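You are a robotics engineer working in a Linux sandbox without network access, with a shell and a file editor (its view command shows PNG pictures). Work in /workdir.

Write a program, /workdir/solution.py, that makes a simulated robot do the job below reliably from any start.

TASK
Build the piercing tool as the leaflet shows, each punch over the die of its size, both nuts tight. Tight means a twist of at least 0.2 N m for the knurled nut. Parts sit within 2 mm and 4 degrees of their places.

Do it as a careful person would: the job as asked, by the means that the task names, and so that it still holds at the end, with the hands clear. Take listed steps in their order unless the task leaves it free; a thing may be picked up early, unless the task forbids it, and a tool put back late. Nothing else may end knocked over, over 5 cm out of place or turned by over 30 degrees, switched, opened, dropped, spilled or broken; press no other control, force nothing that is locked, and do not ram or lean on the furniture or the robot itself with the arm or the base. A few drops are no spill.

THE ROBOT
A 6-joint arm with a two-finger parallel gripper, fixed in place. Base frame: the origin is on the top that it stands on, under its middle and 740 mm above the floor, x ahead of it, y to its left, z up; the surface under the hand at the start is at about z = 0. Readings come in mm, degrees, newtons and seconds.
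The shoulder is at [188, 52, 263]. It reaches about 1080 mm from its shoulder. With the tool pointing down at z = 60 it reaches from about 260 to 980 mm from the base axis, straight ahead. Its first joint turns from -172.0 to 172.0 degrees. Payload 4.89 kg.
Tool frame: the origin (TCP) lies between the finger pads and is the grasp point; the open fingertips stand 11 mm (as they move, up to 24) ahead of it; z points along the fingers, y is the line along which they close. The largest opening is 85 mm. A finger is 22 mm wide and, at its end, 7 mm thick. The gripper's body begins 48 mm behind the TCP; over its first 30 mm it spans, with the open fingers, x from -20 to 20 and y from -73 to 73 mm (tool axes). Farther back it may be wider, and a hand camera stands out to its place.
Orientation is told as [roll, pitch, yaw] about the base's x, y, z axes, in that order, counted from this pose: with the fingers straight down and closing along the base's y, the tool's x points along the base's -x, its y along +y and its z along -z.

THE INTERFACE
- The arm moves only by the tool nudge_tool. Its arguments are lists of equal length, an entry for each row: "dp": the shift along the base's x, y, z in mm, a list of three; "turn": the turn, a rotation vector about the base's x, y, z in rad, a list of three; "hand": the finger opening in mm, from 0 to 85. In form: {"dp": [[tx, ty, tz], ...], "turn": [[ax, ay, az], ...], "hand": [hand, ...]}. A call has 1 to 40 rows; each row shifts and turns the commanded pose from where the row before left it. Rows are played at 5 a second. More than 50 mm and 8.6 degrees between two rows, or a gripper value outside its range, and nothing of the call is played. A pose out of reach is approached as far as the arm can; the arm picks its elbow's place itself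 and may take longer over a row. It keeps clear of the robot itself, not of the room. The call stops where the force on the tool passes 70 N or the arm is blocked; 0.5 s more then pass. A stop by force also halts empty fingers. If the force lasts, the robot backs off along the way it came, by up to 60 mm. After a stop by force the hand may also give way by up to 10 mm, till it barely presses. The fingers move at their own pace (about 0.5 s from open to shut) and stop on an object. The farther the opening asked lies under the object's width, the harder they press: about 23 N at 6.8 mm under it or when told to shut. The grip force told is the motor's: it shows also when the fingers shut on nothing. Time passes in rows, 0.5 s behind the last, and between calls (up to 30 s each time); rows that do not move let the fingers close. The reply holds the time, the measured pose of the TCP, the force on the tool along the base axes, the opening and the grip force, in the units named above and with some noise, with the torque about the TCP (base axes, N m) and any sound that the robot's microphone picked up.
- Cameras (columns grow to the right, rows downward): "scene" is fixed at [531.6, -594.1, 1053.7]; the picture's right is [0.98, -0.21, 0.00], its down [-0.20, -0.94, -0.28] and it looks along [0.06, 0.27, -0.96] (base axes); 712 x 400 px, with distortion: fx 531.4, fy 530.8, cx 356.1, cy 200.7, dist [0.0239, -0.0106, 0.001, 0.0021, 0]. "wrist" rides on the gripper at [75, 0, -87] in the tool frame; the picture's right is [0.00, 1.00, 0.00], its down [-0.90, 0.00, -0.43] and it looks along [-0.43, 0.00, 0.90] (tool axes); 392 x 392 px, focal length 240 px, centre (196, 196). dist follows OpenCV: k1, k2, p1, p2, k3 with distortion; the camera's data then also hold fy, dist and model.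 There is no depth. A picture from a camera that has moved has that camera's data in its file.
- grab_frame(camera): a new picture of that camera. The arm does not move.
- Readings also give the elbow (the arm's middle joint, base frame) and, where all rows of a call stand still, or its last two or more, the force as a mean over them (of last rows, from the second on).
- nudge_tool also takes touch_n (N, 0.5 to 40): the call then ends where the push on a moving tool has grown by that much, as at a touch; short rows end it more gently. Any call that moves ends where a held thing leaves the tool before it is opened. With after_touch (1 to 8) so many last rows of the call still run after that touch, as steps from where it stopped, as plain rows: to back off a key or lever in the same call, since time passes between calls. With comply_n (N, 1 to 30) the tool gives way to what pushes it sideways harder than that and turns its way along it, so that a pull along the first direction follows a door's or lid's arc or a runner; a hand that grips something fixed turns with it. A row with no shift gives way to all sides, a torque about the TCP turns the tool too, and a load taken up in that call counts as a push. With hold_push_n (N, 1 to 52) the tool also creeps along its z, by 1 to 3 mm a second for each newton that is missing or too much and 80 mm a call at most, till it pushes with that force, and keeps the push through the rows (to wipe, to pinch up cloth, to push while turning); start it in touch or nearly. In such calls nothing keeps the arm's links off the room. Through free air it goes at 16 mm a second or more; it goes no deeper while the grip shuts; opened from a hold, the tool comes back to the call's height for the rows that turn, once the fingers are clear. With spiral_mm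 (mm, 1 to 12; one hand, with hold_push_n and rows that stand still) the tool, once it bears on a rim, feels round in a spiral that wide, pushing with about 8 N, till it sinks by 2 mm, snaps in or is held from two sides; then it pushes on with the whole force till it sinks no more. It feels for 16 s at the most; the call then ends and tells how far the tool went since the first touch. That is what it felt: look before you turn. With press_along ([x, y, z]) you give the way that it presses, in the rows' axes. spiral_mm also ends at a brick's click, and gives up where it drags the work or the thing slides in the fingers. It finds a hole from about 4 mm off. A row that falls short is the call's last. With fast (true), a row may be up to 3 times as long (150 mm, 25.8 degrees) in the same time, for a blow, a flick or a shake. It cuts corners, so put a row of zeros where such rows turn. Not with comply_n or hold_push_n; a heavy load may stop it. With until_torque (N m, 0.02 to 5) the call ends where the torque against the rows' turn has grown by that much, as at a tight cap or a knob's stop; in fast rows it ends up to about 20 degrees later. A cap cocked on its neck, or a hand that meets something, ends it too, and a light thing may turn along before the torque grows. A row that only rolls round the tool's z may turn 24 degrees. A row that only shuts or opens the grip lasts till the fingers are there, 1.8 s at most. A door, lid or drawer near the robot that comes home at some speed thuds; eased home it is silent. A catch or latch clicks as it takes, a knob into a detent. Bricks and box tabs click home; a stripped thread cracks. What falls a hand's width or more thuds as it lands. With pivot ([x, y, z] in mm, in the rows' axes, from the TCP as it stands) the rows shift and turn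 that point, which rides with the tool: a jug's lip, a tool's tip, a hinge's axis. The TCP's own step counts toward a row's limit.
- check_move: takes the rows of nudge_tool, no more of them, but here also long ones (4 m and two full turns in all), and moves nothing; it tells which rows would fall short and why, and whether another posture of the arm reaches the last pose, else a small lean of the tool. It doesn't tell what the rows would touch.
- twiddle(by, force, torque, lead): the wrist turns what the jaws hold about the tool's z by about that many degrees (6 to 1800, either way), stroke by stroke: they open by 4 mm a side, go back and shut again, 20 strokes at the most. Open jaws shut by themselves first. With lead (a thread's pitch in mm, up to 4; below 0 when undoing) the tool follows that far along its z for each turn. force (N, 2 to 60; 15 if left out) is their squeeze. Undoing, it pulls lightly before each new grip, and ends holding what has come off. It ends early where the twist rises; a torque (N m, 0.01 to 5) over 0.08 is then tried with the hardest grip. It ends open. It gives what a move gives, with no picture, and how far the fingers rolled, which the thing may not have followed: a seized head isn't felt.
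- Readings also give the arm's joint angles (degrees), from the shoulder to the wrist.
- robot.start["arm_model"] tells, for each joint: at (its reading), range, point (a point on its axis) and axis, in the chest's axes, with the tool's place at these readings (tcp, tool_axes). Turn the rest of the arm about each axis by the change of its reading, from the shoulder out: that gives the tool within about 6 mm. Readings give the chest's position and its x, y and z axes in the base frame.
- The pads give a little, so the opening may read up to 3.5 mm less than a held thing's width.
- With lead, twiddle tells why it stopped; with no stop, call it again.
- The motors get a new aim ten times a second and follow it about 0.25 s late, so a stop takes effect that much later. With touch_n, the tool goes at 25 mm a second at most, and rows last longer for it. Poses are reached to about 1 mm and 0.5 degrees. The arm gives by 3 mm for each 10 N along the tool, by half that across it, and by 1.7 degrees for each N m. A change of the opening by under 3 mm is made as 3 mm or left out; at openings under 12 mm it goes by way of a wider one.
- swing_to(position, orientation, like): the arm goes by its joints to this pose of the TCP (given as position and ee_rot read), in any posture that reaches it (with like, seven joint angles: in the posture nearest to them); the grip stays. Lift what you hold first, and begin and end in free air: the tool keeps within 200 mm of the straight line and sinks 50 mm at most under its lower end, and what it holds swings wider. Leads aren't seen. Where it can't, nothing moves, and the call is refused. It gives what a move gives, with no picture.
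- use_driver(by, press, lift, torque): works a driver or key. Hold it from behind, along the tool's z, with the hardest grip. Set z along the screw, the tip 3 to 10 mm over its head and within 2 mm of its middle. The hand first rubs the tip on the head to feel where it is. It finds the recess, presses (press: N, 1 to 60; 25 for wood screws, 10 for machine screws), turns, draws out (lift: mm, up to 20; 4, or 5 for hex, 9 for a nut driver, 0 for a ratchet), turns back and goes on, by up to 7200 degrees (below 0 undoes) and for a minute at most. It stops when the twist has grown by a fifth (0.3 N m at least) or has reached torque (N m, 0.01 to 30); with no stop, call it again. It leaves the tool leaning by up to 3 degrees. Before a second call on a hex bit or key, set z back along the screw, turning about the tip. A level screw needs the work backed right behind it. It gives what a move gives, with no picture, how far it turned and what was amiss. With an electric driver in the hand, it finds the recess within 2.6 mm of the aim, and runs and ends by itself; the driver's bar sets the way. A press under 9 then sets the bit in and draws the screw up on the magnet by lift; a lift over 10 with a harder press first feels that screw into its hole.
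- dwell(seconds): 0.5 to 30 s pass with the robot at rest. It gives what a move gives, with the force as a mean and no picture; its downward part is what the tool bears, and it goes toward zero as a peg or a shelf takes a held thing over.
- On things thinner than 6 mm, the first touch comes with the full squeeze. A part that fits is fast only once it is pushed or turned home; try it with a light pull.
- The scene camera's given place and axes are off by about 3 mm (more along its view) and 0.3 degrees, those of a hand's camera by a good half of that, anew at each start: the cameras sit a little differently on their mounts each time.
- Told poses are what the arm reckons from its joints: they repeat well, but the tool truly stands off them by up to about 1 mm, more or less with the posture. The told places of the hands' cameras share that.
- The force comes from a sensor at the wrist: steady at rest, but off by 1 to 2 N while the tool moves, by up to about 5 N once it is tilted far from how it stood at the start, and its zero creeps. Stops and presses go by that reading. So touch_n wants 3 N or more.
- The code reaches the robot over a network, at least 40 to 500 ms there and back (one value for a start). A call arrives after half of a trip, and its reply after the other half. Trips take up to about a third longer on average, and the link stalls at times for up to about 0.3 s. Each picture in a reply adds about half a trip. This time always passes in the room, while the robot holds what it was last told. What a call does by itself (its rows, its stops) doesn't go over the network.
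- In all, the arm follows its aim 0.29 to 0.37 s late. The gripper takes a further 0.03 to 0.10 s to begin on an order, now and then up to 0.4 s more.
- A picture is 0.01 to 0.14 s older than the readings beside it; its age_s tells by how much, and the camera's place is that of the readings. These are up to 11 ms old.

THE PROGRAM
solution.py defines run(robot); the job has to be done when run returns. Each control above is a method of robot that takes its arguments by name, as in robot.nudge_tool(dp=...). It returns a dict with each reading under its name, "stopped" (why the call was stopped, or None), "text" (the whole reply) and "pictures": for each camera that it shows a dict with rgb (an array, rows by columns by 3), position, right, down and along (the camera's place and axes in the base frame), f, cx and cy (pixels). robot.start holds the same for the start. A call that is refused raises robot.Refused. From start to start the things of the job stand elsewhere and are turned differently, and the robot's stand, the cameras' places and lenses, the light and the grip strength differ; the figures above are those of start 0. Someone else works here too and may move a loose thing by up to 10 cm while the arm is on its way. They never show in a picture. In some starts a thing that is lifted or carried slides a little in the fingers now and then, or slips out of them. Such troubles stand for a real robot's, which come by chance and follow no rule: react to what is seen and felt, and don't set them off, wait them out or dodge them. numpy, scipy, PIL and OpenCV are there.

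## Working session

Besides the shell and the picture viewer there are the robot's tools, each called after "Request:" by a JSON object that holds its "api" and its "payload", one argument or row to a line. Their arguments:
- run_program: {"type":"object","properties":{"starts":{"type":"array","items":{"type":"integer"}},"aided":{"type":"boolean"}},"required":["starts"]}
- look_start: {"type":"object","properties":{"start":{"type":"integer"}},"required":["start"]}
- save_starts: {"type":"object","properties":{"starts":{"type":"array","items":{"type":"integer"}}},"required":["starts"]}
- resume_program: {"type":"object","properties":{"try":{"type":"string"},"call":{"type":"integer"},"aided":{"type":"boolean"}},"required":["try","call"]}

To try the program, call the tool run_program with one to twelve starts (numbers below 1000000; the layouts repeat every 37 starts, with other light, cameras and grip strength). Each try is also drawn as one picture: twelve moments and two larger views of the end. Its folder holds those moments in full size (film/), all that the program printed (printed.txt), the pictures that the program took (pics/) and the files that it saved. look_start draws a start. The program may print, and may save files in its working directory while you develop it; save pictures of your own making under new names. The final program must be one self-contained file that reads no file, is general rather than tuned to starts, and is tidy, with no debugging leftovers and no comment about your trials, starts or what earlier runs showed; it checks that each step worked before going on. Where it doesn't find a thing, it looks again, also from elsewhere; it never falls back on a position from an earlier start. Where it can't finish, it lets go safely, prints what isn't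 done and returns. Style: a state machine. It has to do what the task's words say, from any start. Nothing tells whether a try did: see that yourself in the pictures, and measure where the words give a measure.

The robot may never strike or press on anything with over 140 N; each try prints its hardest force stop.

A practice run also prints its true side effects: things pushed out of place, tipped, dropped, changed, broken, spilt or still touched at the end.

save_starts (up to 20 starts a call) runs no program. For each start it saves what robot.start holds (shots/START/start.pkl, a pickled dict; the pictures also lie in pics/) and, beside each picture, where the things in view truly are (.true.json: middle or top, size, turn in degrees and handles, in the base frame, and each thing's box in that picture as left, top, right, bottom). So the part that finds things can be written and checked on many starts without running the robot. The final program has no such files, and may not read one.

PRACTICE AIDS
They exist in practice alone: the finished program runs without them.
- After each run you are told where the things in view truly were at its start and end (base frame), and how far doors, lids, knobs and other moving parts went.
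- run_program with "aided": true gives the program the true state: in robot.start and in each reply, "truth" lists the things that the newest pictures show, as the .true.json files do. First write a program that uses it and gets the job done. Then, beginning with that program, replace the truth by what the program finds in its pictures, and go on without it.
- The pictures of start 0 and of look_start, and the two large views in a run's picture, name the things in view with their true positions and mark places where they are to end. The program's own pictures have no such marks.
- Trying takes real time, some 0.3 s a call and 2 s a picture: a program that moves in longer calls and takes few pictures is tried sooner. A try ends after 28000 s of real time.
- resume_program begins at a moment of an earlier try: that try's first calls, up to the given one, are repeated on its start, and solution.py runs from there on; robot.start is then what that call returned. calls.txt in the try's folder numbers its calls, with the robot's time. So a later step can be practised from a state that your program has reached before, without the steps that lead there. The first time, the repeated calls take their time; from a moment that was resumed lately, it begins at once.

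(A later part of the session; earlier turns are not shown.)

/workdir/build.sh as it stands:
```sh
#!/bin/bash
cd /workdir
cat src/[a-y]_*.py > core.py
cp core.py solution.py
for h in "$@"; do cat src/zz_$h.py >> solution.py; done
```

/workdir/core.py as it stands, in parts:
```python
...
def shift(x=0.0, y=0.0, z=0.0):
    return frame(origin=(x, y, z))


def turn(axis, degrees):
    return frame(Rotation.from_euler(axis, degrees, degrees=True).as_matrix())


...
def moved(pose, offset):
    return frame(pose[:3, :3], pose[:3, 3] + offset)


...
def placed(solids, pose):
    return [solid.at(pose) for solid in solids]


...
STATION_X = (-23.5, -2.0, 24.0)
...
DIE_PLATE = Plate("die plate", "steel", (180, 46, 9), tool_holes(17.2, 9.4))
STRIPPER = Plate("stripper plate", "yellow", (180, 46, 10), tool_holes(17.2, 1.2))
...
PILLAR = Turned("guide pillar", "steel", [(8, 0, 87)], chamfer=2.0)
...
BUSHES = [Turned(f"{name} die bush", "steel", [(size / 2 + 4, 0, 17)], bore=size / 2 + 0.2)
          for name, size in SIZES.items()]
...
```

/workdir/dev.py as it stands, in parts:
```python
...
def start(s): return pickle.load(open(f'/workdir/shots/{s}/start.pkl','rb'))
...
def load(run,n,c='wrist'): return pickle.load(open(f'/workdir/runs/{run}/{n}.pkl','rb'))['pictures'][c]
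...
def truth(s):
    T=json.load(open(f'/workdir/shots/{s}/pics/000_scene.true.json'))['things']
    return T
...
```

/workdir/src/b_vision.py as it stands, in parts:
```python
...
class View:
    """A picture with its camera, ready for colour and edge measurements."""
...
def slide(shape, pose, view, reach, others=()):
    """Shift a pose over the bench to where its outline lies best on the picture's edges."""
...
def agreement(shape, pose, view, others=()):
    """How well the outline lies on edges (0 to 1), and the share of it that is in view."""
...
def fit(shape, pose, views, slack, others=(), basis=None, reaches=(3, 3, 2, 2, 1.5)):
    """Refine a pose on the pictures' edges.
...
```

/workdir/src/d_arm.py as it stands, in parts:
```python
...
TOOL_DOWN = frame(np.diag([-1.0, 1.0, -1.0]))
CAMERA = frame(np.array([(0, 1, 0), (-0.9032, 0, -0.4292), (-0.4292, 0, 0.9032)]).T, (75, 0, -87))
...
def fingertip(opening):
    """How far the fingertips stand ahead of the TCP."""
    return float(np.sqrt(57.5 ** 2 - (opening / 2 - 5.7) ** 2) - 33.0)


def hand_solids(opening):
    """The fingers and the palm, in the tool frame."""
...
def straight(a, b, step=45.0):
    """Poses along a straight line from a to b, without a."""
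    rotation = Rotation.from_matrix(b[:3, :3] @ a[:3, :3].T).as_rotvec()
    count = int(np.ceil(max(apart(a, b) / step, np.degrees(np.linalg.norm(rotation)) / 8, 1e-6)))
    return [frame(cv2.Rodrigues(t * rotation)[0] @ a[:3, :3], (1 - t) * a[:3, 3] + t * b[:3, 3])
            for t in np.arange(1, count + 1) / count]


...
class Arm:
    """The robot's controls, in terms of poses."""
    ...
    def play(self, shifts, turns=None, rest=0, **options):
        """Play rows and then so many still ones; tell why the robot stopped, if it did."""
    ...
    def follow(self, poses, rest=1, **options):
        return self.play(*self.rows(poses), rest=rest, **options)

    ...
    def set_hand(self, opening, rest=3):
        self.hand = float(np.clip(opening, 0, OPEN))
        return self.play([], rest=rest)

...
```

```bash
cd /workdir && cat src/d_arm.py && cat dev.py && cat t_cal.py
```

```text
# ---------------------------------------------------------------- the robot's shape

SHOULDER = np.array([60.0, 0.0, 263.0])
UPPER_ARM, FOREARM, SIDE_STEP, WRIST, HAND = 425.0, 392.0, 134.0, 100.0, 242.0
JOINT_LOW = np.array([-165, -90, 12, -60, 25, -171])
JOINT_HIGH = np.array([165, 107, 161, 268, 155, 171])
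TOOL_DOWN = frame(np.diag([-1.0, 1.0, -1.0]))
CAMERA = frame(np.array([(0, 1, 0), (-0.9032, 0, -0.4292), (-0.4292, 0, 0.9032)]).T, (75, 0, -87))
STAND = [Solid.box((-120, 160), (-210, 130), (68, 100)), Solid.rod(110, 0, 70),
         Solid.rod(78, 100, 335, x=SHOULDER[0]), Solid.rod(45, 100, 900, -85, -165)]
OPEN = 85.0
FINGER_HALF = 11.0


def fingertip(opening):
    """How far the fingertips stand ahead of the TCP."""
    return float(np.sqrt(57.5 ** 2 - (opening / 2 - 5.7) ** 2) - 33.0)


def hand_solids(opening):
    """The fingers and the palm, in the tool frame."""
    tip, y = fingertip(opening), opening / 2
    solids = [Solid.box((-20, 20), (-26, 26), (-75, -48))]
    for side in (-1, 1):
        solids += [Solid.box((-11, 11), (side * y, side * (y + 7)), (tip - 38, tip)),
                   Solid.box((-8, 8), (side * (y + 6), side * (y + 13)), (tip - 38, tip - 5))]
        for a, b, half in (((y + 9, tip - 42), (13, -77), 20), ((y + 9, tip - 42), (y + 26, tip - 49), 14),
                           ((y + 26, tip - 49), (62, -90), 14)):
            a, b = np.array([0, side * a[0], a[1]]), np.array([0, side * b[0], b[1]])
            solids.append(Solid(moved(swing(UP, b - a), (a + b) / 2), (half, 7, np.linalg.norm(b - a) / 2 + 6)))
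    return solids


def hand_balls(opening):
    """Balls (x, y, z, radius) that fill out the hand, with room to spare behind the fingers."""
    tip, y = fingertip(opening), opening / 2
    balls = [(0, 0, z, 46) for z in range(-125, -280, -30)]
    balls += [(82, 0, -98, 26), (56, 0, -114, 14), (0, 0, -96, 44)]
    balls += [(-42, v, z, 20) for v in (-8, 8) for z in (-90, -108)]
    balls += [(x, v, -60, 14) for x in (-9, 9) for v in (-14, 0, 14)]
    for side in (-1, 1):
        balls += [(x, side * (y + out), tip - back, 0) for x in (-11, -5.5, 0, 5.5, 11)
                  for out, back in ((0, 0), (3.5, 0), (7.5, 0), (7.5, 8), (7.5, 16), (7.5, 26), (0, 12))]
        balls += [(x, side * (y + 7), tip - back, 6) for x in (-3, 3) for back in (13, 22, 31)]
        for t in np.linspace(0, 1, 4):
            for (v0, z0), (v1, z1), x in (((y + 9, tip - 42), (13, -77), 13), ((y + 26, tip - 49), (62, -90), 7)):
                balls += [(s * x, side * (v0 + t * (v1 - v0)), z0 + t * (z1 - z0), 10) for s in (-1, 1)]
    return np.array(balls, float)


def posture(poses):
    """For tool poses: joint angles, the wrist's second axis and balls that fill out the arm."""
    poses = np.reshape(poses, (-1, 4, 4))
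    x, z = poses[:, :3, 0], poses[:, :3, 2]
    centre = poses[:, :3, 3] - HAND * z - SHOULDER
    base = (np.arctan2(centre[:, 1], centre[:, 0])
            - np.arcsin(np.minimum(SIDE_STEP / np.hypot(centre[:, 0], centre[:, 1]), 1)))
    out = np.c_[np.cos(base), np.sin(base), np.zeros(len(base))]
    side = np.cross(UP, out)
    axis = unit(np.cross(z, side))
    wrist = centre - WRIST * axis
    far, high = (wrist * out).sum(1), wrist[:, 2]
    bend = np.arccos(np.clip((far ** 2 + high ** 2 - UPPER_ARM ** 2 - FOREARM ** 2)
                             / (2 * UPPER_ARM * FOREARM), -1, 1))
    lean = np.arctan2(far, high) - np.arctan2(FOREARM * np.sin(bend), UPPER_ARM + FOREARM * np.cos(bend))
    pitch = lean + bend + np.arctan2(axis[:, 2], (axis * out).sum(1))
    roll = np.arctan2((np.cross(x, axis) * z).sum(1), -(x * axis).sum(1))
    joints = np.degrees(np.c_[base, lean, bend, pitch, np.arccos((z * side).sum(1)), roll])
    elbow = UPPER_ARM * (np.sin(lean)[:, None] * out + np.cos(lean)[:, None] * UP)
    end = wrist - SIDE_STEP * side
    links = [(wrist - 55 * axis, centre, 3, 50), (end - 45 * side, wrist, 4, 50),
             (elbow, end, 9, 52), (elbow, elbow + 170 * side, 3, 66),
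             (138 * side, elbow + 138 * side, 7, 66)]
    balls = [np.c_[SHOULDER + a + t * (b - a), np.full(len(base), radius)]
             for a, b, count, radius in links for t in np.linspace(0, 1, count)]
    return joints, axis, np.stack(balls, 1)


def in_reach(poses):
    joints = posture(poses)[0]
    return ((joints > JOINT_LOW) & (joints < JOINT_HIGH)).all(1)


def room(poses, opening, obstacles, load=()):
    """For tool poses: the least gap from the arm, hand and load to the obstacles and the bench."""
    poses = np.reshape(poses, (-1, 4, 4))
    gap = np.full(len(poses), -np.inf)
    able = in_reach(poses)
    if not able.any():
        return gap
    poses = poses[able]
    balls = np.vstack([hand_balls(opening), *load])
    points = np.einsum("nij,kj->nki", poses[:, :3, :3], balls[:, :3]) + poses[:, None, :3, 3]
    arm = posture(poses)[2]
    least = np.full(len(poses), 60.0)
    for where, radius, solids in ((points, balls[:, 3], [*obstacles, *STAND]),
                                  (arm[..., :3], arm[0, :, 3], obstacles)):
        least = np.minimum(least, (where[..., 2] - radius).min(1))
        low, high = where.min(1) - 110, where.max(1) + 110
        for solid in solids:
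            hull = solid.hull()
            near = ((hull.min(0) < high) & (hull.max(0) > low)).all(1)
            least[near] = np.minimum(least[near], (solid.distance(where[near]) - radius).min(1))
    gap[able] = least
    return gap


def underside(pose, opening, load=()):
    """The height of the lowest point of the hand and its load."""
    balls = np.vstack([hand_balls(opening), *load])
    return float((apply(pose, balls[:, :3])[:, 2] - balls[:, 3]).min())


def straight(a, b, step=45.0):
    """Poses along a straight line from a to b, without a."""
    rotation = Rotation.from_matrix(b[:3, :3] @ a[:3, :3].T).as_rotvec()
    count = int(np.ceil(max(apart(a, b) / step, np.degrees(np.linalg.norm(rotation)) / 8, 1e-6)))
    return [frame(cv2.Rodrigues(t * rotation)[0] @ a[:3, :3], (1 - t) * a[:3, 3] + t * b[:3, 3])
            for t in np.arange(1, count + 1) / count]


def around(a, b):
    """Poses from a to b, without a, that pass round the base and keep the wrist off its stops."""
    ends = []
    for pose in (a, b):
        x, y, z = pose[:3, 3] - SHOULDER
        bearing = np.degrees(np.arctan2(y, x))
        ends.append(np.r_[bearing, np.hypot(x, y), z, posture(pose)[0][0, 5],
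                          turn("z", -bearing)[:3, :3] @ pose[:3, 2]])
    poses = []
    for t in np.linspace(0, 1, 61):
        bearing, far, z, roll, *way = (1 - t) * ends[0] + t * ends[1]
        pose = moved(turn("z", bearing) @ shift(far, 0, z) @ swing(-UP, way) @ TOOL_DOWN, SHOULDER)
        poses.append(pose @ turn("z", roll - posture(pose)[0][0, 5]))
    kept = [a]
    for pose, after in zip(poses[1:], poses[2:]):
        if len(straight(kept[-1], after)) > 1:
            kept += straight(kept[-1], pose)
    return kept[1:] + straight(kept[-1], b)


# ---------------------------------------------------------------- moving

class Setback(Exception):
    """A step did not work out; the job decides what to try next."""


class Arm:
    """The robot's controls, in terms of poses."""

    def __init__(self, robot):
        self.robot, self.reading = robot, robot.start
        self.hand = OPEN
        self.mount = np.eye(4)

    @property
    def pose(self):
        axes = Rotation.from_euler("xyz", self.reading["ee_rot"], degrees=True).as_matrix()
        return frame(axes @ TOOL_DOWN[:3, :3], self.reading["position"])

    @property
    def opening(self):
        return self.reading["opening"]

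    @property
    def force(self):
        return np.array(self.reading.get("mean force") or self.reading["ft_force"], float)

    def rows(self, poses):
        """The shifts and turns that lead from here through the poses."""
        steps = list(zip([self.pose, *poses], poses))
        return ([(b[:3, 3] - a[:3, 3]).tolist() for a, b in steps],
                [Rotation.from_matrix(b[:3, :3] @ a[:3, :3].T).as_rotvec().tolist() for a, b in steps])

    def play(self, shifts, turns=None, rest=0, **options):
        """Play rows and then so many still ones; tell why the robot stopped, if it did."""
        still = [[0.0, 0.0, 0.0]]
        turns = still * len(shifts) if turns is None else turns
        shifts = [[float(v) for v in row] for row in shifts] + still * rest
        turns = [[float(v) for v in row] for row in turns] + still * rest
        for first in range(0, len(shifts), 40):
            some = slice(first, first + 40)
            self.reading = self.robot.nudge_tool(
                dp=shifts[some], turn=turns[some], hand=[float(self.hand)] * len(shifts[some]), **options)
            if self.reading["stopped"]:
                return self.reading["stopped"]
        return None

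    def follow(self, poses, rest=1, **options):
        return self.play(*self.rows(poses), rest=rest, **options)

    def can_follow(self, poses):
        poses = poses[::-(len(poses) // 40 + 1)][::-1]
        shifts, turns = self.rows(poses)
        answer = self.robot.check_move(dp=shifts, turn=turns, hand=[float(self.hand)] * len(shifts))
        return "would fall short" not in answer["text"]

    def set_hand(self, opening, rest=3):
        self.hand = float(np.clip(opening, 0, OPEN))
        return self.play([], rest=rest)

    def look(self, camera="wrist"):
        picture = self.robot.grab_frame(camera=camera)["pictures"][camera]
        hand = placed(hand_solids(self.opening), self.pose)
        if camera == "wrist":
            return View(picture, hand, self.mount)
        balls = np.vstack([posture(self.pose)[2][0], *(
            np.r_[apply(self.pose, ball[:3]), ball[3]] for ball in hand_balls(self.opening) if ball[3] > 15)])
        return View(picture, hand + STAND + [Solid.rod(r, z - r, z + r, x, y) for x, y, z, r in balls])
import numpy as np, cv2, json, pickle
def cam(p):
    R=np.array([p['right'],p['down'],p['along']],float)
    K=np.array([[p['f'],0,p['cx']],[0,p.get('fy',p['f']),p['cy']],[0,0,1.]])
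    return np.array(p['position'],float),R,K,np.array(p.get('dist',np.zeros(5)),float)
def back(p,uv,z=0):
    c,R,K,d=cam(p)
    n=cv2.undistortPoints(np.array(uv,float).reshape(-1,1,2),K,d).reshape(-1,2)
    r=np.c_[n,np.ones(len(n))]@R
    return c+r*((z-c[2])/r[:,2])[:,None]
def start(s): return pickle.load(open(f'/workdir/shots/{s}/start.pkl','rb'))
def proj(p,P):
    c,R,K,d=cam(p)
    q=(np.asarray(P,float).reshape(-1,3)-c)@R.T
    return cv2.projectPoints(q,np.zeros(3),np.zeros(3),K,d)[0].reshape(-1,2)
def rect(p,o,ex,ey,xr,yr,s=6,grid=10):
    xs=np.arange(xr[0],xr[1],1/s); ys=np.arange(yr[1],yr[0],-1/s)
    X,Y=np.meshgrid(xs,ys); P=np.array(o)+X[...,None]*np.array(ex)+Y[...,None]*np.array(ey)
    uv=proj(p,P).reshape(*X.shape,2).astype(np.float32)-0.5
    im=cv2.remap(p['rgb'][...,::-1],uv[...,0],uv[...,1],cv2.INTER_CUBIC)
    if grid:
        for x in np.arange(np.ceil(xr[0]/grid)*grid,xr[1],grid):
            i=int(round((x-xr[0])*s)); cv2.line(im,(i,0),(i,8),(0,0,255),1); cv2.putText(im,str(int(x)),(i-8,20),0,0.35,(0,0,255),1)
            for y in np.arange(np.ceil(yr[0]/grid)*grid,yr[1],grid): cv2.circle(im,(i,int(round((yr[1]-y)*s))),1,(0,0,255),-1)
        for y in np.arange(np.ceil(yr[0]/grid)*grid,yr[1],grid):
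            i=int(round((yr[1]-y)*s)); cv2.putText(im,str(int(y)),(2,i+3),0,0.35,(0,0,255),1)
    return im
def load(run,n,c='wrist'): return pickle.load(open(f'/workdir/runs/{run}/{n}.pkl','rb'))['pictures'][c]
import os,glob
STARTS=sorted(int(os.path.basename(d)) for d in glob.glob('/workdir/shots/*') if os.path.exists(d+'/start.pkl'))
def truth(s):
    T=json.load(open(f'/workdir/shots/{s}/pics/000_scene.true.json'))['things']
    return T
def bolster_truth(s):
    T=truth(s); p=[t for t in T if t['name']=='guide pillar'][0]; a=np.radians(p['yaw'])
    ex=np.array([np.cos(a),np.sin(a),0]); ey=np.array([-np.sin(a),np.cos(a),0])
    return np.array([*p['centre'][:2],0])-200*ex-90*ey,ex,ey
def draw(view,items,k=2,others=()):
    import core as C
    im=cv2.resize(view.rgb[...,::-1].astype(np.uint8),None,fx=k,fy=k,interpolation=cv2.INTER_CUBIC)
    for it in items:
        shape,pose=it[:2]
        P,T,_=C.outline(shape,pose,view,others)
        uv=(view.project(C.apply(pose,P))+0.5)*k-0.5
        for u in uv: cv2.circle(im,(int(round(u[0])),int(round(u[1]))),0 if k<3 else 1,(0,0,255),-1)
        if len(it)>2 and len(uv): cv2.putText(im,it[2],(int(uv[:,0].max())+2,int(uv[:,1].mean())),0,0.45,(255,255,0),1)
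    return im
from dev import *
from core import *
np.set_printoptions(precision=2,suppress=True,linewidth=200)
class R: pass
def get(n):
    d=pickle.load(open(f'runs/005_start0/{n}.pkl','rb')); r=R(); r.start=d['state']; a=Arm(r)
    return View(d['pictures']['wrist'],placed(hand_solids(a.opening),a.pose)),a.pose
names=[f'bol{i}' for i in range(9)]
for n in names+['die0','pp1','str0','back1','mp0','lp1','nut1','sp0','open85']:
    v,T=get(n); print(n,T[:3,3],v.told[:3,3]-apply(T,[75,0,-87.5]),np.degrees(Rotation.from_matrix(v.told[:3,:3]@(T@CAMERA)[:3,:3].T).as_rotvec()))
def calibrate(views,pose):
    mount=np.eye(4); total=np.zeros(12)
    stiff=np.diag(1/np.r_[20,20,1,np.radians([.1,.1,5]),2,2,2,np.radians([.3,.3,.3])]**2)
    for reach in (5,4,3,3,2,2,1.5,1.5):
        A=[];b=[]
        for v in views:
            v.camera=v.told@mount
            s,o=edge_equations(BOLSTER,pose,v,reach,pose); c,_=edge_equations(BOLSTER,pose,v,reach,v.camera)
            A.append(np.c_[s,-c]); b.append(o)
        A=np.vstack(A);b=np.concatenate(b)
        st=np.linalg.solve(A.T@A+stiff,A.T@b-stiff@total); total+=st
        pose=pose@twist(st[:6]); mount=mount@twist(st[6:])
    for v in views: v.camera=v.told@mount
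    print('rms',b.std(),'bolster',pose[:3,3],np.degrees(total[3:6]),'mount',total[6:9],np.degrees(total[9:]))
    return pose,mount
for mode in (0,1):
    V=[]
    for n in names:
        v,T=get(n)
        if mode: v.told=frame(v.told[:3,:3],apply(T,[75,0,-87.5]))
        V.append(v)
    pose,mount=calibrate(V,shift(550,-330,0))
    for v in V:
        p=fit(BOLSTER,pose,[v],(5,5,.01,.01,.01,3)); d=inverse(pose)@p
        p6=fit(BOLSTER,pose,[v],(5,5,5,3,3,3)); d6=inverse(pose)@p6
        print(d[:3,3],np.degrees(d[1,0]).round(2),agreement(BOLSTER,p,v),'|',apply(d6,[0,0,22])-[0,0,22],np.degrees(Rotation.from_matrix(d6[:3,:3]).as_rotvec()))
    pickle.dump(mount,open(f'tmp/mount{mode}.pkl','wb'))
```

View /workdir/start0/pics/000_scene.png

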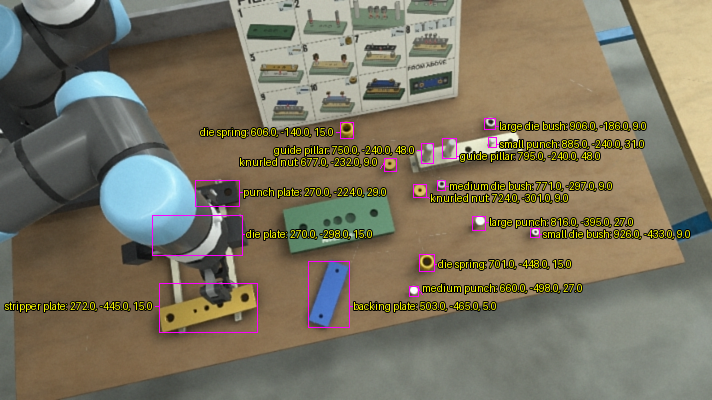

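```bash
cd /workdir && python3 -c "
from dev import *
for s in (0,):
    for t in truth(s): print(t)
import json
print(json.load(open('shots/0/pics/000_wrist.true.json'))['things'][:3])
"; ls runs; cat base_dev.py; cat t_bars.py
```

```text
{'name': 'guide pillar', 'centre': [750.0, -240.0, 48.0], 'size': [16.0, 16.0, 87.0], 'yaw': 0.0, 'tilt': 0, 'foot_top_z': [4.0, 91.0], 'box': [421, 143, 433, 163]}
{'name': 'guide pillar', 'centre': [795.0, -240.0, 48.0], 'size': [16.0, 16.0, 87.0], 'yaw': 0.0, 'tilt': 0, 'foot_top_z': [4.0, 91.0], 'box': [442, 138, 456, 158]}
{'name': 'small die bush', 'centre': [926.0, -433.0, 9.0], 'size': [14.0, 14.0, 17.0], 'yaw': -23.0, 'tilt': 0, 'foot_top_z': [0.0, 17.0], 'box': [530, 228, 539, 237]}
{'name': 'medium die bush', 'centre': [771.0, -297.0, 9.0], 'size': [17.0, 17.0, 17.0], 'yaw': -175.0, 'tilt': 0, 'foot_top_z': [0.0, 17.0], 'box': [437, 180, 445, 190]}
{'name': 'large die bush', 'centre': [906.0, -186.0, 9.0], 'size': [20.0, 20.0, 17.0], 'yaw': -30.0, 'tilt': 0, 'foot_top_z': [0.0, 17.0], 'box': [484, 118, 495, 129]}
{'name': 'die plate', 'centre': [270.0, -298.0, 15.0], 'size': [180.0, 46.0, 9.0], 'yaw': 0.0, 'tilt': 0, 'foot_top_z': [10.0, 19.0], 'box': [152, 215, 242, 255]}
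{'name': 'stripper plate', 'centre': [272.0, -445.0, 15.0], 'size': [180.0, 46.0, 10.0], 'yaw': 3.0, 'tilt': 0, 'foot_top_z': [10.0, 20.0], 'box': [159, 283, 257, 332]}
{'name': 'die spring', 'centre': [701.0, -448.0, 15.0], 'size': [27.0, 26.0, 30.0], 'yaw': 85.0, 'tilt': 0, 'foot_top_z': [0.0, 30.0], 'box': [419, 254, 434, 271]}
{'name': 'die spring', 'centre': [606.0, -140.0, 15.0], 'size': [27.0, 26.0, 30.0], 'yaw': -159.0, 'tilt': 0, 'foot_top_z': [0.0, 30.0], 'box': [340, 122, 353, 138]}
{'name': 'punch plate', 'centre': [270.0, -224.0, 29.0], 'size': [180.0, 46.0, 38.0], 'yaw': 0.0, 'tilt': 0, 'foot_top_z': [10.0, 48.0], 'box': [195, 180, 239, 206]}
{'name': 'small punch', 'centre': [885.0, -240.0, 31.0], 'size': [12.0, 12.0, 53.0], 'yaw': 0.0, 'tilt': 0, 'foot_top_z': [4.0, 57.0], 'box': [488, 137, 496, 147]}
{'name': 'medium punch', 'centre': [660.0, -498.0, 27.0], 'size': [15.0, 15.0, 53.0], 'yaw': -105.0, 'tilt': 0, 'foot_top_z': [0.0, 53.0], 'box': [409, 286, 418, 296]}
{'name': 'large punch', 'centre': [816.0, -395.0, 27.0], 'size': [18.0, 18.0, 53.0], 'yaw': -152.0, 'tilt': 0, 'foot_top_z': [0.0, 53.0], 'box': [472, 216, 485, 230]}
{'name': 'backing plate', 'centre': [503.0, -465.0, 5.0], 'size': [122.0, 40.0, 10.0], 'yaw': -121.0, 'tilt': 0, 'foot_top_z': [0.0, 10.0], 'box': [308, 261, 349, 327]}
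{'name': 'knurled nut', 'centre': [677.0, -232.0, 9.0], 'size': [25.0, 25.0, 18.0], 'yaw': 14.0, 'tilt': 0, 'foot_top_z': [0.0, 18.0], 'box': [384, 158, 396, 171]}
{'name': 'knurled nut', 'centre': [724.0, -301.0, 9.0], 'size': [25.0, 25.0, 18.0], 'yaw': -60.0, 'tilt': 0, 'foot_top_z': [0.0, 18.0], 'box': [413, 184, 426, 197]}
[{'name': 'guide pillar', 'centre': [750.0, -240.0, 48.0], 'size': [16.0, 16.0, 87.0], 'yaw': 0.0, 'tilt': 0, 'foot_top_z': [4.0, 91.0], 'box': [272, 310, 290, 344]}, {'name': 'guide pillar', 'centre': [795.0, -240.0, 48.0], 'size': [16.0, 16.0, 87.0], 'yaw': 0.0, 'tilt': 0, 'foot_top_z': [4.0, 91.0], 'box': [270, 324, 286, 358]}, {'name': 'small die bush', 'centre': [926.0, -433.0, 9.0], 'size': [14.0, 14.0, 17.0], 'yaw': -23.0, 'tilt': 0, 'foot_top_z': [0.0, 17.0], 'box': [186, 349, 191, 359]}]
002_start1
004_start0
005_start0
007_start0
import numpy as np, cv2, pickle, time
from scipy.spatial.transform import Rotation as Rot
R0=np.diag([-1.,1,-1])
def rot(e): return Rot.from_euler('xyz',e,degrees=True).as_matrix()@R0
def eul(R): return Rot.from_matrix(R@R0).as_euler('xyz',degrees=True)
def Rz(a): return Rot.from_euler('z',a,degrees=True).as_matrix()
def Ry(a): return Rot.from_euler('y',a,degrees=True).as_matrix()
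def pose(yaw,pitch=0): return Rz(yaw)@Ry(-pitch)@R0
CAM=np.array([75,0,-87.]); ALONG=np.array([-0.4289,0,0.9034])
class A:
    def __init__(s,r):
        s.r=r; s.last=r.start; s.p=np.array(r.start['position']); s.R=rot(r.start['ee_rot']); s.h=85; s.n=0
    def go(s,p,R=None,h=None,step=45,**k):
        R=s.R if R is None else R; h=s.h if h is None else h
        d=np.array(p,float)-s.p; w=Rot.from_matrix(R@s.R.T).as_rotvec()
        n=int(max(1,np.ceil(np.linalg.norm(d)/step),np.ceil(np.degrees(np.linalg.norm(w))/8)))
        m=n
        while m>0:
            q=min(m,40); m-=q
            o=s.r.nudge_tool(dp=[(d/n).tolist()]*q,turn=[(w/n).tolist()]*q,hand=[h]*q,**k)
        s.last=o; s.p=np.array(p,float); s.R=R; s.h=h
        print('go',np.round(p,1),np.round(eul(R),1),'->',o['position'],o['ee_rot'],o['ft_force'],o['opening'],o['stopped'],o['clock'],list(o.get('pictures',{})))
        return o
    def look(s,target,R,dist):
        c=np.array(target)-R@ALONG*dist
        return s.go(c-R@CAM,R)
    def pic(s,name,cam='wrist'):
        o=s.r.grab_frame(camera=cam); pickle.dump(o,open(f'{name}.pkl','wb')); return o
from dev import *
from core import *
import time
np.set_printoptions(precision=1,suppress=True,linewidth=200)
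for s in STARTS[:45]:
    v=View(start(s)['pictures']['scene']); t0=time.time()
    c=v.along_sight(v.eye+v.camera[:3,2],0)
    o,ex,ey=bolster_truth(s); T={t['name']:t for t in truth(s)}
    out=[]; known=[]
    for sh,z,tr in [(BOLSTER,22,o),(BACKING,15,None),(STRIPPER,20,None),(HOLDER,26,o+290*ex+90*ey),(PUNCH_PLATE,15,None),(DIE_PLATE,19,None)]:
        st,p=find_bar(v,sh.finish,sh.length,sh.width,z,c,700 if sh is BOLSTER else 520,known,4.0)
        p=p@shift(z=-sh.height)
        if sh is BOLSTER: c=p[:3,3]
        known+=placed(sh.solids,p)
        if tr is None: tr=np.array(T[sh.name]['centre']) if sh.name in T else np.zeros(3)
        e=np.linalg.norm(p[:2,3]-tr[:2])
        out.append(f'{sh.name[:5]} {st:.2f} {e:4.0f}{"*" if e>15 else " "}')
    print(s,' | '.join(out),round(time.time()-t0,1))
```

```bash
cd /workdir && python3 - <<'E'
import re
p='src/b_vision.py'; s=open(p).read()
open(p,'w').write(s)
p='src/d_arm.py'; s=open(p).read()
s=s.replace("""            return View(picture, hand, self.mount)
""","""            return View({**picture, "position": (self.pose @ CAMERA)[:3, 3]}, hand, self.mount)
""").replace("(75, 0, -87))","(75, 0, -87.5))")
open(p,'w').write(s)
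E
python3 -c "
import pickle,numpy as np
print(repr(pickle.load(open('/workdir/tmp/mount1.pkl','rb'))))"
cat > src/zz_mech.py <<'E'


import pickle
np.set_printoptions(precision=2, suppress=True, linewidth=200)
class M:
    def __init__(s, robot):
        s.r = robot; s.a = Arm(robot); s.a.mount = pickle.load(open('/workdir/tmp/mount1.pkl', 'rb')); s.n = 0
        s.a.hand = min(85, robot.start['opening'])
    def log(s, tag):
        r = s.a.reading
        print(tag, r['position'], r['ee_rot'], 'F', r.get('mean force') or r['ft_force'], 'M', r['moment'], 'o', r['opening'], r['grip_force'], (r['stopped'] or '')[:40], r['clock'])
    def pic(s, tag):
        o = s.r.grab_frame(camera='wrist'); o['state'] = s.a.reading; pickle.dump(o, open(tag + '.pkl', 'wb'))
        p = o['pictures']['wrist']
        return View({**p, 'position': (s.a.pose @ CAMERA)[:3, 3]}, placed(hand_solids(s.a.opening), s.a.pose), s.a.mount)
    def go(s, T, **k):
        return s.a.follow(straight(s.a.pose, T), **k)
    def over(s, T, z=200):
        p = s.a.pose
        up = moved(p, (0, 0, max(0, z - p[2, 3]))); dn = moved(T, (0, 0, max(0, z - T[2, 3])))
        s.a.follow(straight(p, up) + straight(up, dn) + straight(dn, T), rest=2)
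    def truth(s, name, near):
        T = [t for t in s.a.reading.get('truth', []) if t['name'] == name]
        return min(T, key=lambda t: np.hypot(t['centre'][0] - near[0], t['centre'][1] - near[1])) if T else None
    def move(s, tag, shape, src, yaw, corner, dst, dyaw, top, gap=14, push=8):
        a = s.a
        tip = fingertip(shape.width)
        tool = lambda p, y, h: shift(p[0], p[1], p[2] + h + tip) @ turn('z', y) @ TOOL_DOWN
        a.hand = min(85, shape.width + gap)
        s.over(tool(src, yaw, max(shape.height, 20) + 35))
        v = s.pic(tag + '_a')
        pose = shift(*src) @ turn('z', yaw)
        _, pose = slide(shape, pose, v, 6)
        pose = fit(shape, pose, [v], (3, 3, .05, .02, .02, 3 if isinstance(shape, Plate) else .02))
        print(tag, 'seen', pose[:3, 3], agreement(shape, pose, v))
        G = pose @ shift(z=corner + tip) @ TOOL_DOWN
        s.go(G, rest=2); s.log(' at')
        a.set_hand(shape.width - 8, 4); s.log(' shut')
        s.go(moved(a.pose, (0, 0, 200 - G[2, 3])), rest=3); s.log(' lifted')
        s.pic(tag + '_b')
        s.over(tool((dst[0], dst[1], top + 6), dyaw, corner)); s.log(' above')
        s.pic(tag + '_c')
        for i in range(2):
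            s.go(tool((dst[0], dst[1], dst[2] - 4), dyaw, corner), rest=0, touch_n=push); s.log(' down')
            a.play([], rest=3); print('   foot', a.pose[2, 3] - corner - tip, a.force, a.reading['moment'])
        if a.pose[2, 3] - corner - tip > dst[2] + 4:
            a.play([], rest=2, hold_push_n=12, spiral_mm=3); s.log(' spiral'); print(a.reading['text'][-300:])
            s.go(moved(a.pose, (0, 0, dst[2] - 4 + corner + tip - a.pose[2, 3])), rest=0, touch_n=push); s.log(' down')
            a.play([], rest=3); print('   foot', a.pose[2, 3] - corner - tip, a.force, a.reading['moment'])
        s.pic(tag + '_d')
        a.set_hand(shape.width + gap, 3); s.log(' open')
        s.go(moved(a.pose, (0, 0, 70)), rest=2); s.pic(tag + '_e')

def run(robot):
    m = M(robot); B = np.array([550.0, -330.0, 0])
    at = lambda x, z: B + (x, 0, z)
    m.move('pil0', PILLAR, (750, -240, 4), 0, 62, at(-72, 2), 0, 22, gap=24)
    m.move('pil1', PILLAR, (795, -240, 4), 0, 62, at(72, 2), 0, 22, gap=24)
    for i, p in enumerate([(926, -433, 0), (771, -297, 0), (906, -186, 0)]):
        m.move(f'bush{i}', BUSHES[i], p, 0, 9.5, at(STATION_X[i], 14), 0, 22)
    m.move('die', DIE_PLATE, (270, -298, 10), 0, 2, at(0, 22), 0, 91)
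    m.move('str', STRIPPER, (272, -445, 10), 3, 2, at(0, 31), 0, 91)
E
./build.sh mech
```

```text
array([[ 9.99997537e-01, -2.18754084e-03, -3.73919634e-04,
         3.05323606e-01],
       [ 2.18865781e-03,  9.99993065e-01,  3.01334335e-03,
        -1.89077909e-01],
       [ 3.67325229e-04, -3.01415432e-03,  9.99995390e-01,
         2.20988740e+00],
       [ 0.00000000e+00,  0.00000000e+00,  0.00000000e+00,
         1.00000000e+00]])
```

Request:
{"api": "run_program", "payload": {
  "starts": [0]
}}

```text
start 0: the program ran to its end; ended at 171 s after 112 calls; force stops 0; side effects: none; picture: runs/008_start0/film.png
truly, at the start (base frame, mm): guide pillar middle [750.0, -240.0, 48.0], turned 0.0 degrees; guide pillar middle [795.0, -240.0, 48.0], turned 0.0 degrees; small die bush middle [926.0, -433.0, 9.0], turned -23.0 degrees; medium die bush middle [771.0, -297.0, 9.0], turned -175.0 degrees; large die bush middle [906.0, -186.0, 9.0], turned -30.0 degrees; die plate middle [270.0, -298.0, 15.0], turned 0.0 degrees; stripper plate middle [272.0, -445.0, 15.0], turned 3.0 degrees; die spring middle [701.0, -448.0, 15.0], turned 85.0 degrees; die spring middle [606.0, -140.0, 15.0], turned -159.0 degrees; punch plate middle [270.0, -224.0, 29.0], turned 0.0 degrees; small punch middle [885.0, -240.0, 31.0], turned 0.0 degrees; medium punch middle [660.0, -498.0, 27.0], turned -105.0 degrees; large punch middle [816.0, -395.0, 27.0], turned -152.0 degrees; backing plate middle [503.0, -465.0, 5.0], turned -121.0 degrees; knurled nut middle [677.0, -232.0, 9.0], turned 14.0 degrees; knurled nut middle [724.0, -301.0, 9.0], turned -60.0 degrees
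truly, at the end (base frame, mm): guide pillar middle [478.0, -330.0, 48.0], turned 0.0 degrees; guide pillar middle [622.0, -330.0, 48.0], turned 0.0 degrees; small die bush middle [926.0, -433.0, 9.0], turned -23.0 degrees; medium die bush middle [548.0, -330.0, 23.0], turned -175.0 degrees; large die bush middle [574.0, -330.0, 23.0], turned -31.0 degrees; die plate middle [550.0, -330.0, 27.0], turned 0.0 degrees; stripper plate middle [550.0, -330.0, 36.0], turned 0.0 degrees; die spring middle [701.0, -448.0, 15.0], turned 85.0 degrees; die spring middle [606.0, -140.0, 15.0], turned -159.0 degrees; punch plate middle [270.0, -224.0, 29.0], turned 0.0 degrees; small punch middle [885.0, -240.0, 31.0], turned 0.0 degrees; medium punch middle [660.0, -498.0, 27.0], turned -105.0 degrees; large punch middle [816.0, -395.0, 27.0], turned -152.0 degrees; backing plate middle [503.0, -465.0, 5.0], turned -121.0 degrees; knurled nut middle [677.0, -232.0, 9.0], turned 14.0 degrees; knurled nut middle [724.0, -301.0, 9.0], turned -60.0 degrees
ol  110.6
   foot 13.86100803118353 [-0.23 -0.07  1.2 ] [-0.01, -0.04, 0.01]
 down [574.2, -330.7, 47.7] [0.1, 0.0, 0.2] F [-0.1, -0.3, 1.3] M [-0.02, -0.09, 0.01] o 19.5 22.6 stopped in row 1: the force on the tool  113.5
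   foot 13.86100803118353 [-0.18 -0.18  0.83] [-0.03, -0.06, 0.01]
 open [574.2, -330.7, 47.7] [0.1, 0.0, -0.3] F [-0.47, 0.07, 0.53] M [-0.04, -0.07, 0.02] o 33.5 0.1  117.0
die seen [ 269.44 -298.65    9.99] (0.8885995429688354, np.float64(1.0))
 at [269.7, -299.3, 33.9] [0.0, 0.1, -0.3] F [-0.34, -0.42, 0.21] M [-0.03, -0.11, 0.01] o 59.5 0.0  124.7
 shut [269.6, -299.0, 33.8] [0.0, 0.1, -0.3] F [-0.76, 0.57, 1.38] M [-0.1, -0.11, -0.01] o 46.0 18.8  126.6
 lifted [269.3, -299.0, 200.1] [0.0, 0.1, -0.3] F [-0.64, 0.82, -4.15] M [-0.05, -0.11, -0.02] o 46.0 18.3  128.9
 above [550.0, -329.5, 120.4] [-0.1, 0.1, 0.1] F [-0.1, -0.03, -4.87] M [-0.07, -0.11, 0.02] o 46.0 18.6  132.5
 down [549.7, -330.5, 45.9] [0.4, 0.0, 0.0] F [-0.3, 0.0, -4.5] M [-0.07, -0.04, -0.02] o 46.0 18.2 stopped in row 2: the force on the tool  137.0
   foot 22.064245240901442 [-0.34  0.07 -3.95] [-0.02, -0.08, -0.01]
 down [549.9, -330.5, 45.9] [0.2, -0.1, 0.0] F [-0.6, -0.2, -1.0] M [0.05, 0.09, 0.03] o 46.0 18.2 stopped in row 1: the force on the tool  139.7
   foot 22.064245240901442 [-0.54  0.13 -2.42] [-0.01, -0.23, 0.04]
 open [549.8, -330.5, 45.8] [0.2, -0.2, 0.1] F [-0.45, 0.45, 0.28] M [-0.09, -0.09, 0.0] o 59.5 0.0  143.2
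str seen [ 271.34 -445.79    9.98] (0.8730492459623244, np.float64(1.0))
 at [272.0, -445.8, 33.6] [-0.1, 0.0, 3.1] F [-0.17, -0.18, 0.42] M [-0.01, -0.01, 0.02] o 59.5 0.0  150.9
 shut [272.0, -445.7, 33.7] [-0.1, 0.0, 3.1] F [-0.37, 0.37, 0.53] M [-0.08, -0.26, 0.03] o 46.0 18.2  152.8
 lifted [271.8, -445.6, 200.2] [0.0, 0.0, 3.1] F [-0.74, 1.01, -4.74] M [-0.07, -0.09, -0.01] o 46.0 18.4  155.1
 above [549.3, -329.9, 120.5] [0.1, 0.0, -0.1] F [-0.08, -0.01, -5.14] M [-0.01, -0.07, 0.0] o 46.0 18.8  158.7
 down [550.2, -330.7, 54.7] [0.1, 0.0, -0.1] F [-0.3, 0.0, -4.7] M [-0.04, -0.06, 0.01] o 46.0 17.7 stopped in row 2: the force on the tool  162.9
   foot 31.164245240901444 [-0.34  0.12 -4.69] [-0.06, -0.04, 0.0]
 down [550.2, -330.6, 54.7] [0.1, 0.0, -0.1] F [-0.5, 0.0, -4.5] M [-0.04, -0.12, 0.02] o 46.0 18.1 stopped in row 1: the force on the tool  165.7
   foot 31.164245240901444 [-0.64  0.2  -4.58] [-0.06, -0.09, 0.0]
 open [550.3, -330.7, 54.9] [0.1, 0.0, -0.1] F [-0.49, 0.09, -0.12] M [-0.03, -0.05, 0.0] o 59.5 0.2  169.1
```

```bash
cd /workdir && cut -c1-200 runs/008_start0/printed.txt | head -75
```

```text
pil0 seen [ 750.08 -240.51    4.  ] (0.6434471564372963, np.float64(1.0))
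 at [749.6, -240.4, 90.5] [-0.1, 0.0, 0.0] F [0.32, -0.31, 0.39] M [-0.02, 0.0, 0.01] o 40.0 0.2  6.1
 shut [749.6, -240.4, 90.8] [0.0, 0.0, 0.0] F [-0.08, 0.23, 1.26] M [0.02, -0.02, 0.01] o 16.0 16.8  7.9
 lifted [749.8, -240.3, 199.7] [-0.1, 0.0, 0.0] F [-0.06, 0.21, -1.12] M [-0.01, 0.05, -0.02] o 16.0 17.2  10.0
 above [478.1, -330.1, 114.9] [0.0, 0.0, 0.0] F [0.2, -0.57, -1.43] M [0.05, -0.04, 0.02] o 16.0 17.9  13.6
 down [478.1, -330.7, 90.5] [-0.1, 0.0, 0.0] F [0.3, -0.8, 1.2] M [-0.08, -0.07, 0.01] o 16.0 17.2 stopped in row 1: the force on the tool  16.1
   foot 4.046018414734739 [ 0.39 -0.71  0.85] [-0.05, -0.07, 0.01]
 down [478.2, -330.6, 90.5] [-0.1, 0.0, 0.0] F [-0.2, -1.0, 1.3] M [-0.03, -0.05, 0.02] o 16.0 17.3 stopped in row 1: the force on the tool  18.8
   foot 4.046018414734739 [-0.2  -0.72  0.8 ] [-0.01, 0.01, 0.02]
 open [478.3, -330.6, 90.4] [0.0, 0.0, 0.0] F [-0.1, -0.15, 0.53] M [-0.01, -0.04, 0.01] o 40.5 0.0  22.3
pil1 seen [ 794.66 -240.47    4.  ] (0.6787180808700118, np.float64(1.0))
 at [795.0, -240.4, 90.8] [0.0, 0.0, 0.0] F [0.11, -0.01, 0.3] M [0.02, -0.02, 0.0] o 40.5 0.0  29.8
 shut [794.9, -240.5, 90.8] [-0.1, 0.0, 0.0] F [-0.28, -0.12, 0.71] M [-0.05, 0.01, -0.01] o 16.0 15.7  31.9
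 lifted [795.2, -240.5, 199.7] [0.0, 0.0, 0.0] F [-0.43, 0.46, -1.16] M [-0.04, 0.02, -0.02] o 16.0 15.3  34.0
 above [621.9, -330.6, 114.7] [0.2, -0.1, 0.0] F [0.12, 0.0, -1.14] M [-0.03, -0.05, 0.0] o 16.0 15.4  37.2
 down [622.7, -330.2, 90.7] [-0.2, -0.1, 0.0] F [-0.2, -0.3, 0.9] M [-0.05, -0.06, -0.02] o 16.0 15.1 stopped in row 1: the force on the tool  39.6
   foot 4.246018414734742 [-0.01 -0.02  0.65] [-0.02, -0.09, -0.01]
 down [622.4, -330.1, 90.7] [-0.3, -0.2, 0.0] F [-0.3, -0.1, 0.9] M [-0.07, -0.08, -0.01] o 16.0 15.0 stopped in row 1: the force on the tool  42.4
   foot 4.246018414734742 [-0.45 -0.32  0.68] [0.01, -0.1, -0.01]
 open [622.4, -329.9, 90.6] [0.0, 0.1, 0.0] F [-0.09, 0.18, 0.9] M [-0.06, -0.03, -0.01] o 40.5 0.0  45.9
bush0 seen [ 926.4  -433.44   -0.  ] (0.7508048106637099, np.float64(1.0))
 at [873.6, -414.5, 179.0] [-0.2, -0.5, 0.1] F [-0.5, -0.1, 0.4] M [0.01, -0.1, 0.0] o 28.5 0.1  52.0
 shut [873.7, -414.7, 179.0] [-0.2, -0.6, 0.0] F [-0.43, 0.07, 0.6] M [-0.02, -0.08, 0.01] o 6.8 0.0  53.9
 lifted [871.7, -414.4, 199.0] [-0.4, -0.8, 0.1] F [-0.3, 0.0, -0.2] M [-0.02, -0.05, -0.01] o 6.8 0.1  54.9
 above [526.7, -329.2, 61.8] [0.0, 0.1, 0.1] F [0.15, -0.28, 0.6] M [0.0, -0.01, 0.0] o 6.8 0.1  59.4
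 down [526.4, -329.9, 46.7] [0.0, 0.1, 0.1] F [-0.3, 0.3, 1.8] M [0.0, -0.06, 0.0] o 6.8 0.1 stopped in row 1: the force on the tool  61.5
   foot 12.714697530586136 [-0.3   0.29  1.11] [-0.01, -0.07, 0.0]
 down [526.5, -330.0, 46.7] [0.0, 0.0, -0.2] F [-0.1, 0.1, 1.3] M [-0.01, -0.01, -0.01] o 6.8 0.0 stopped in row 1: the force on the tool  64.5
   foot 12.714697530586136 [-0.25  0.    1.24] [-0.04, -0.04, 0.0]
 open [526.4, -330.0, 46.7] [-0.1, 0.0, -0.2] F [-0.29, 0.04, 1.16] M [-0.01, -0.04, 0.0] o 28.0 0.2  68.0
bush1 seen [ 771.18 -298.13   -0.  ] (0.605812493428292, np.float64(1.0))
 at [770.9, -298.3, 34.1] [0.4, -0.2, 0.3] F [-0.01, 0.38, 0.45] M [-0.1, -0.06, 0.0] o 30.8 0.1  75.5
 shut [770.9, -298.2, 34.3] [0.4, -0.2, 0.3] F [-0.2, 0.65, 0.98] M [-0.07, -0.01, 0.0] o 16.8 14.3  77.4
 lifted [771.3, -298.2, 199.8] [0.4, -0.2, 0.3] F [-0.59, 0.5, 0.25] M [-0.03, -0.03, -0.01] o 16.8 14.4  79.7
 above [548.1, -330.1, 62.0] [0.0, 0.1, 0.2] F [-0.17, 0.05, -0.05] M [-0.03, -0.08, 0.0] o 16.8 14.2  83.5
 down [548.1, -330.4, 48.0] [-0.1, 0.0, -0.3] F [0.2, 0.1, 1.6] M [-0.06, -0.02, 0.0] o 16.8 13.7 stopped in row 1: the force on the tool  85.5
   foot 14.068214375661277 [0.06 0.14 1.25] [-0.01, -0.05, 0.01]
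 down [548.3, -330.2, 48.0] [-0.2, 0.0, -0.2] F [-0.3, -0.1, 1.8] M [-0.04, -0.1, 0.01] o 16.8 13.8 stopped in row 1: the force on the tool  88.3
   foot 14.068214375661277 [-0.17  0.1   1.42] [-0.02, -0.08, 0.0]
 open [548.3, -330.2, 47.9] [-0.2, 0.0, -0.2] F [-0.36, 0.21, 1.08] M [0.01, -0.05, 0.01] o 30.8 0.1  91.8
bush2 seen [ 906.01 -186.46   -0.  ] (0.5657364351361153, np.float64(1.0))
 at [906.7, -186.6, 33.7] [0.1, 0.0, 0.2] F [0.17, 0.22, 0.41] M [-0.04, 0.04, 0.0] o 33.5 0.1  99.9
 shut [906.7, -186.6, 33.9] [0.1, 0.0, 0.2] F [0.07, 0.24, 0.81] M [-0.04, -0.01, 0.01] o 19.5 22.9  101.8
 lifted [906.5, -186.4, 199.3] [0.1, 0.0, 0.2] F [-0.66, 0.36, 0.07] M [-0.05, -0.05, -0.02] o 19.5 22.5  104.1
 above [574.7, -330.5, 62.3] [0.1, 0.0, 0.2] F [-0.04, 0.18, 0.1] M [-0.08, -0.05, 0.0] o 19.5 22.7  108.5
 down [574.2, -330.8, 47.7] [0.1, 0.0, -0.4] F [0.1, -0.1, 1.6] M [-0.01, -0.06, -0.01] o 19.5 23.2 stopped in row 1: the force on the tool  110.6
   foot 13.86100803118353 [-0.23 -0.07  1.2 ] [-0.01, -0.04, 0.01]
 down [574.2, -330.7, 47.7] [0.1, 0.0, 0.2] F [-0.1, -0.3, 1.3] M [-0.02, -0.09, 0.01] o 19.5 22.6 stopped in row 1: the force on the tool  113.5
   foot 13.86100803118353 [-0.18 -0.18  0.83] [-0.03, -0.06, 0.01]
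 open [574.2, -330.7, 47.7] [0.1, 0.0, -0.3] F [-0.47, 0.07, 0.53] M [-0.04, -0.07, 0.02] o 33.5 0.1  117.0
die seen [ 269.44 -298.65    9.99] (0.8885995429688354, np.float64(1.0))
 at [269.7, -299.3, 33.9] [0.0, 0.1, -0.3] F [-0.34, -0.42, 0.21] M [-0.03, -0.11, 0.01] o 59.5 0.0  124.7
 shut [269.6, -299.0, 33.8] [0.0, 0.1, -0.3] F [-0.76, 0.57, 1.38] M [-0.1, -0.11, -0.01] o 46.0 18.8  126.6
 lifted [269.3, -299.0, 200.1] [0.0, 0.1, -0.3] F [-0.64, 0.82, -4.15] M [-0.05, -0.11, -0.02] o 46.0 18.3  128.9
 above [550.0, -329.5, 120.4] [-0.1, 0.1, 0.1] F [-0.1, -0.03, -4.87] M [-0.07, -0.11, 0.02] o 46.0 18.6  132.5
 down [549.7, -330.5, 45.9] [0.4, 0.0, 0.0] F [-0.3, 0.0, -4.5] M [-0.07, -0.04, -0.02] o 46.0 18.2 stopped in row 2: the force on the tool  137.0
   foot 22.064245240901442 [-0.34  0.07 -3.95] [-0.02, -0.08, -0.01]
 down [549.9, -330.5, 45.9] [0.2, -0.1, 0.0] F [-0.6, -0.2, -1.0] M [0.05, 0.09, 0.03] o 46.0 18.2 stopped in row 1: the force on the tool  139.7
   foot 22.064245240901442 [-0.54  0.13 -2.42] [-0.01, -0.23, 0.04]
 open [549.8, -330.5, 45.8] [0.2, -0.2, 0.1] F [-0.45, 0.45, 0.28] M [-0.09, -0.09, 0.0] o 59.5 0.0  143.2
str seen [ 271.34 -445.79    9.98] (0.8730492459623244, np.float64(1.0))
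 at [272.0, -445.8, 33.6] [-0.1, 0.0, 3.1] F [-0.17, -0.18, 0.42] M [-0.01, -0.01, 0.02] o 59.5 0.0  150.9
 shut [272.0, -445.7, 33.7] [-0.1, 0.0, 3.1] F [-0.37, 0.37, 0.53] M [-0.08, -0.26, 0.03] o 46.0 18.2  152.8
 lifted [271.8, -445.6, 200.2] [0.0, 0.0, 3.1] F [-0.74, 1.01, -4.74] M [-0.07, -0.09, -0.01] o 46.0 18.4  155.1
 above [549.3, -329.9, 120.5] [0.1, 0.0, -0.1] F [-0.08, -0.01, -5.14] M [-0.01, -0.07, 0.0] o 46.0 18.8  158.7
 down [550.2, -330.7, 54.7] [0.1, 0.0, -0.1] F [-0.3, 0.0, -4.7] M [-0.04, -0.06, 0.01] o 46.0 17.7 stopped in row 2: the force on the tool  162.9
   foot 31.164245240901444 [-0.34  0.12 -4.69] [-0.06, -0.04, 0.0]
 down [550.2, -330.6, 54.7] [0.1, 0.0, -0.1] F [-0.5, 0.0, -4.5] M [-0.04, -0.12, 0.02] o 46.0 18.1 stopped in row 1: the force on the tool  165.7
   foot 31.164245240901444 [-0.64  0.2  -4.58] [-0.06, -0.09, 0.0]
 open [550.3, -330.7, 54.9] [0.1, 0.0, -0.1] F [-0.49, 0.09, -0.12] M [-0.03, -0.05, 0.0] o 59.5 0.2  169.1
```

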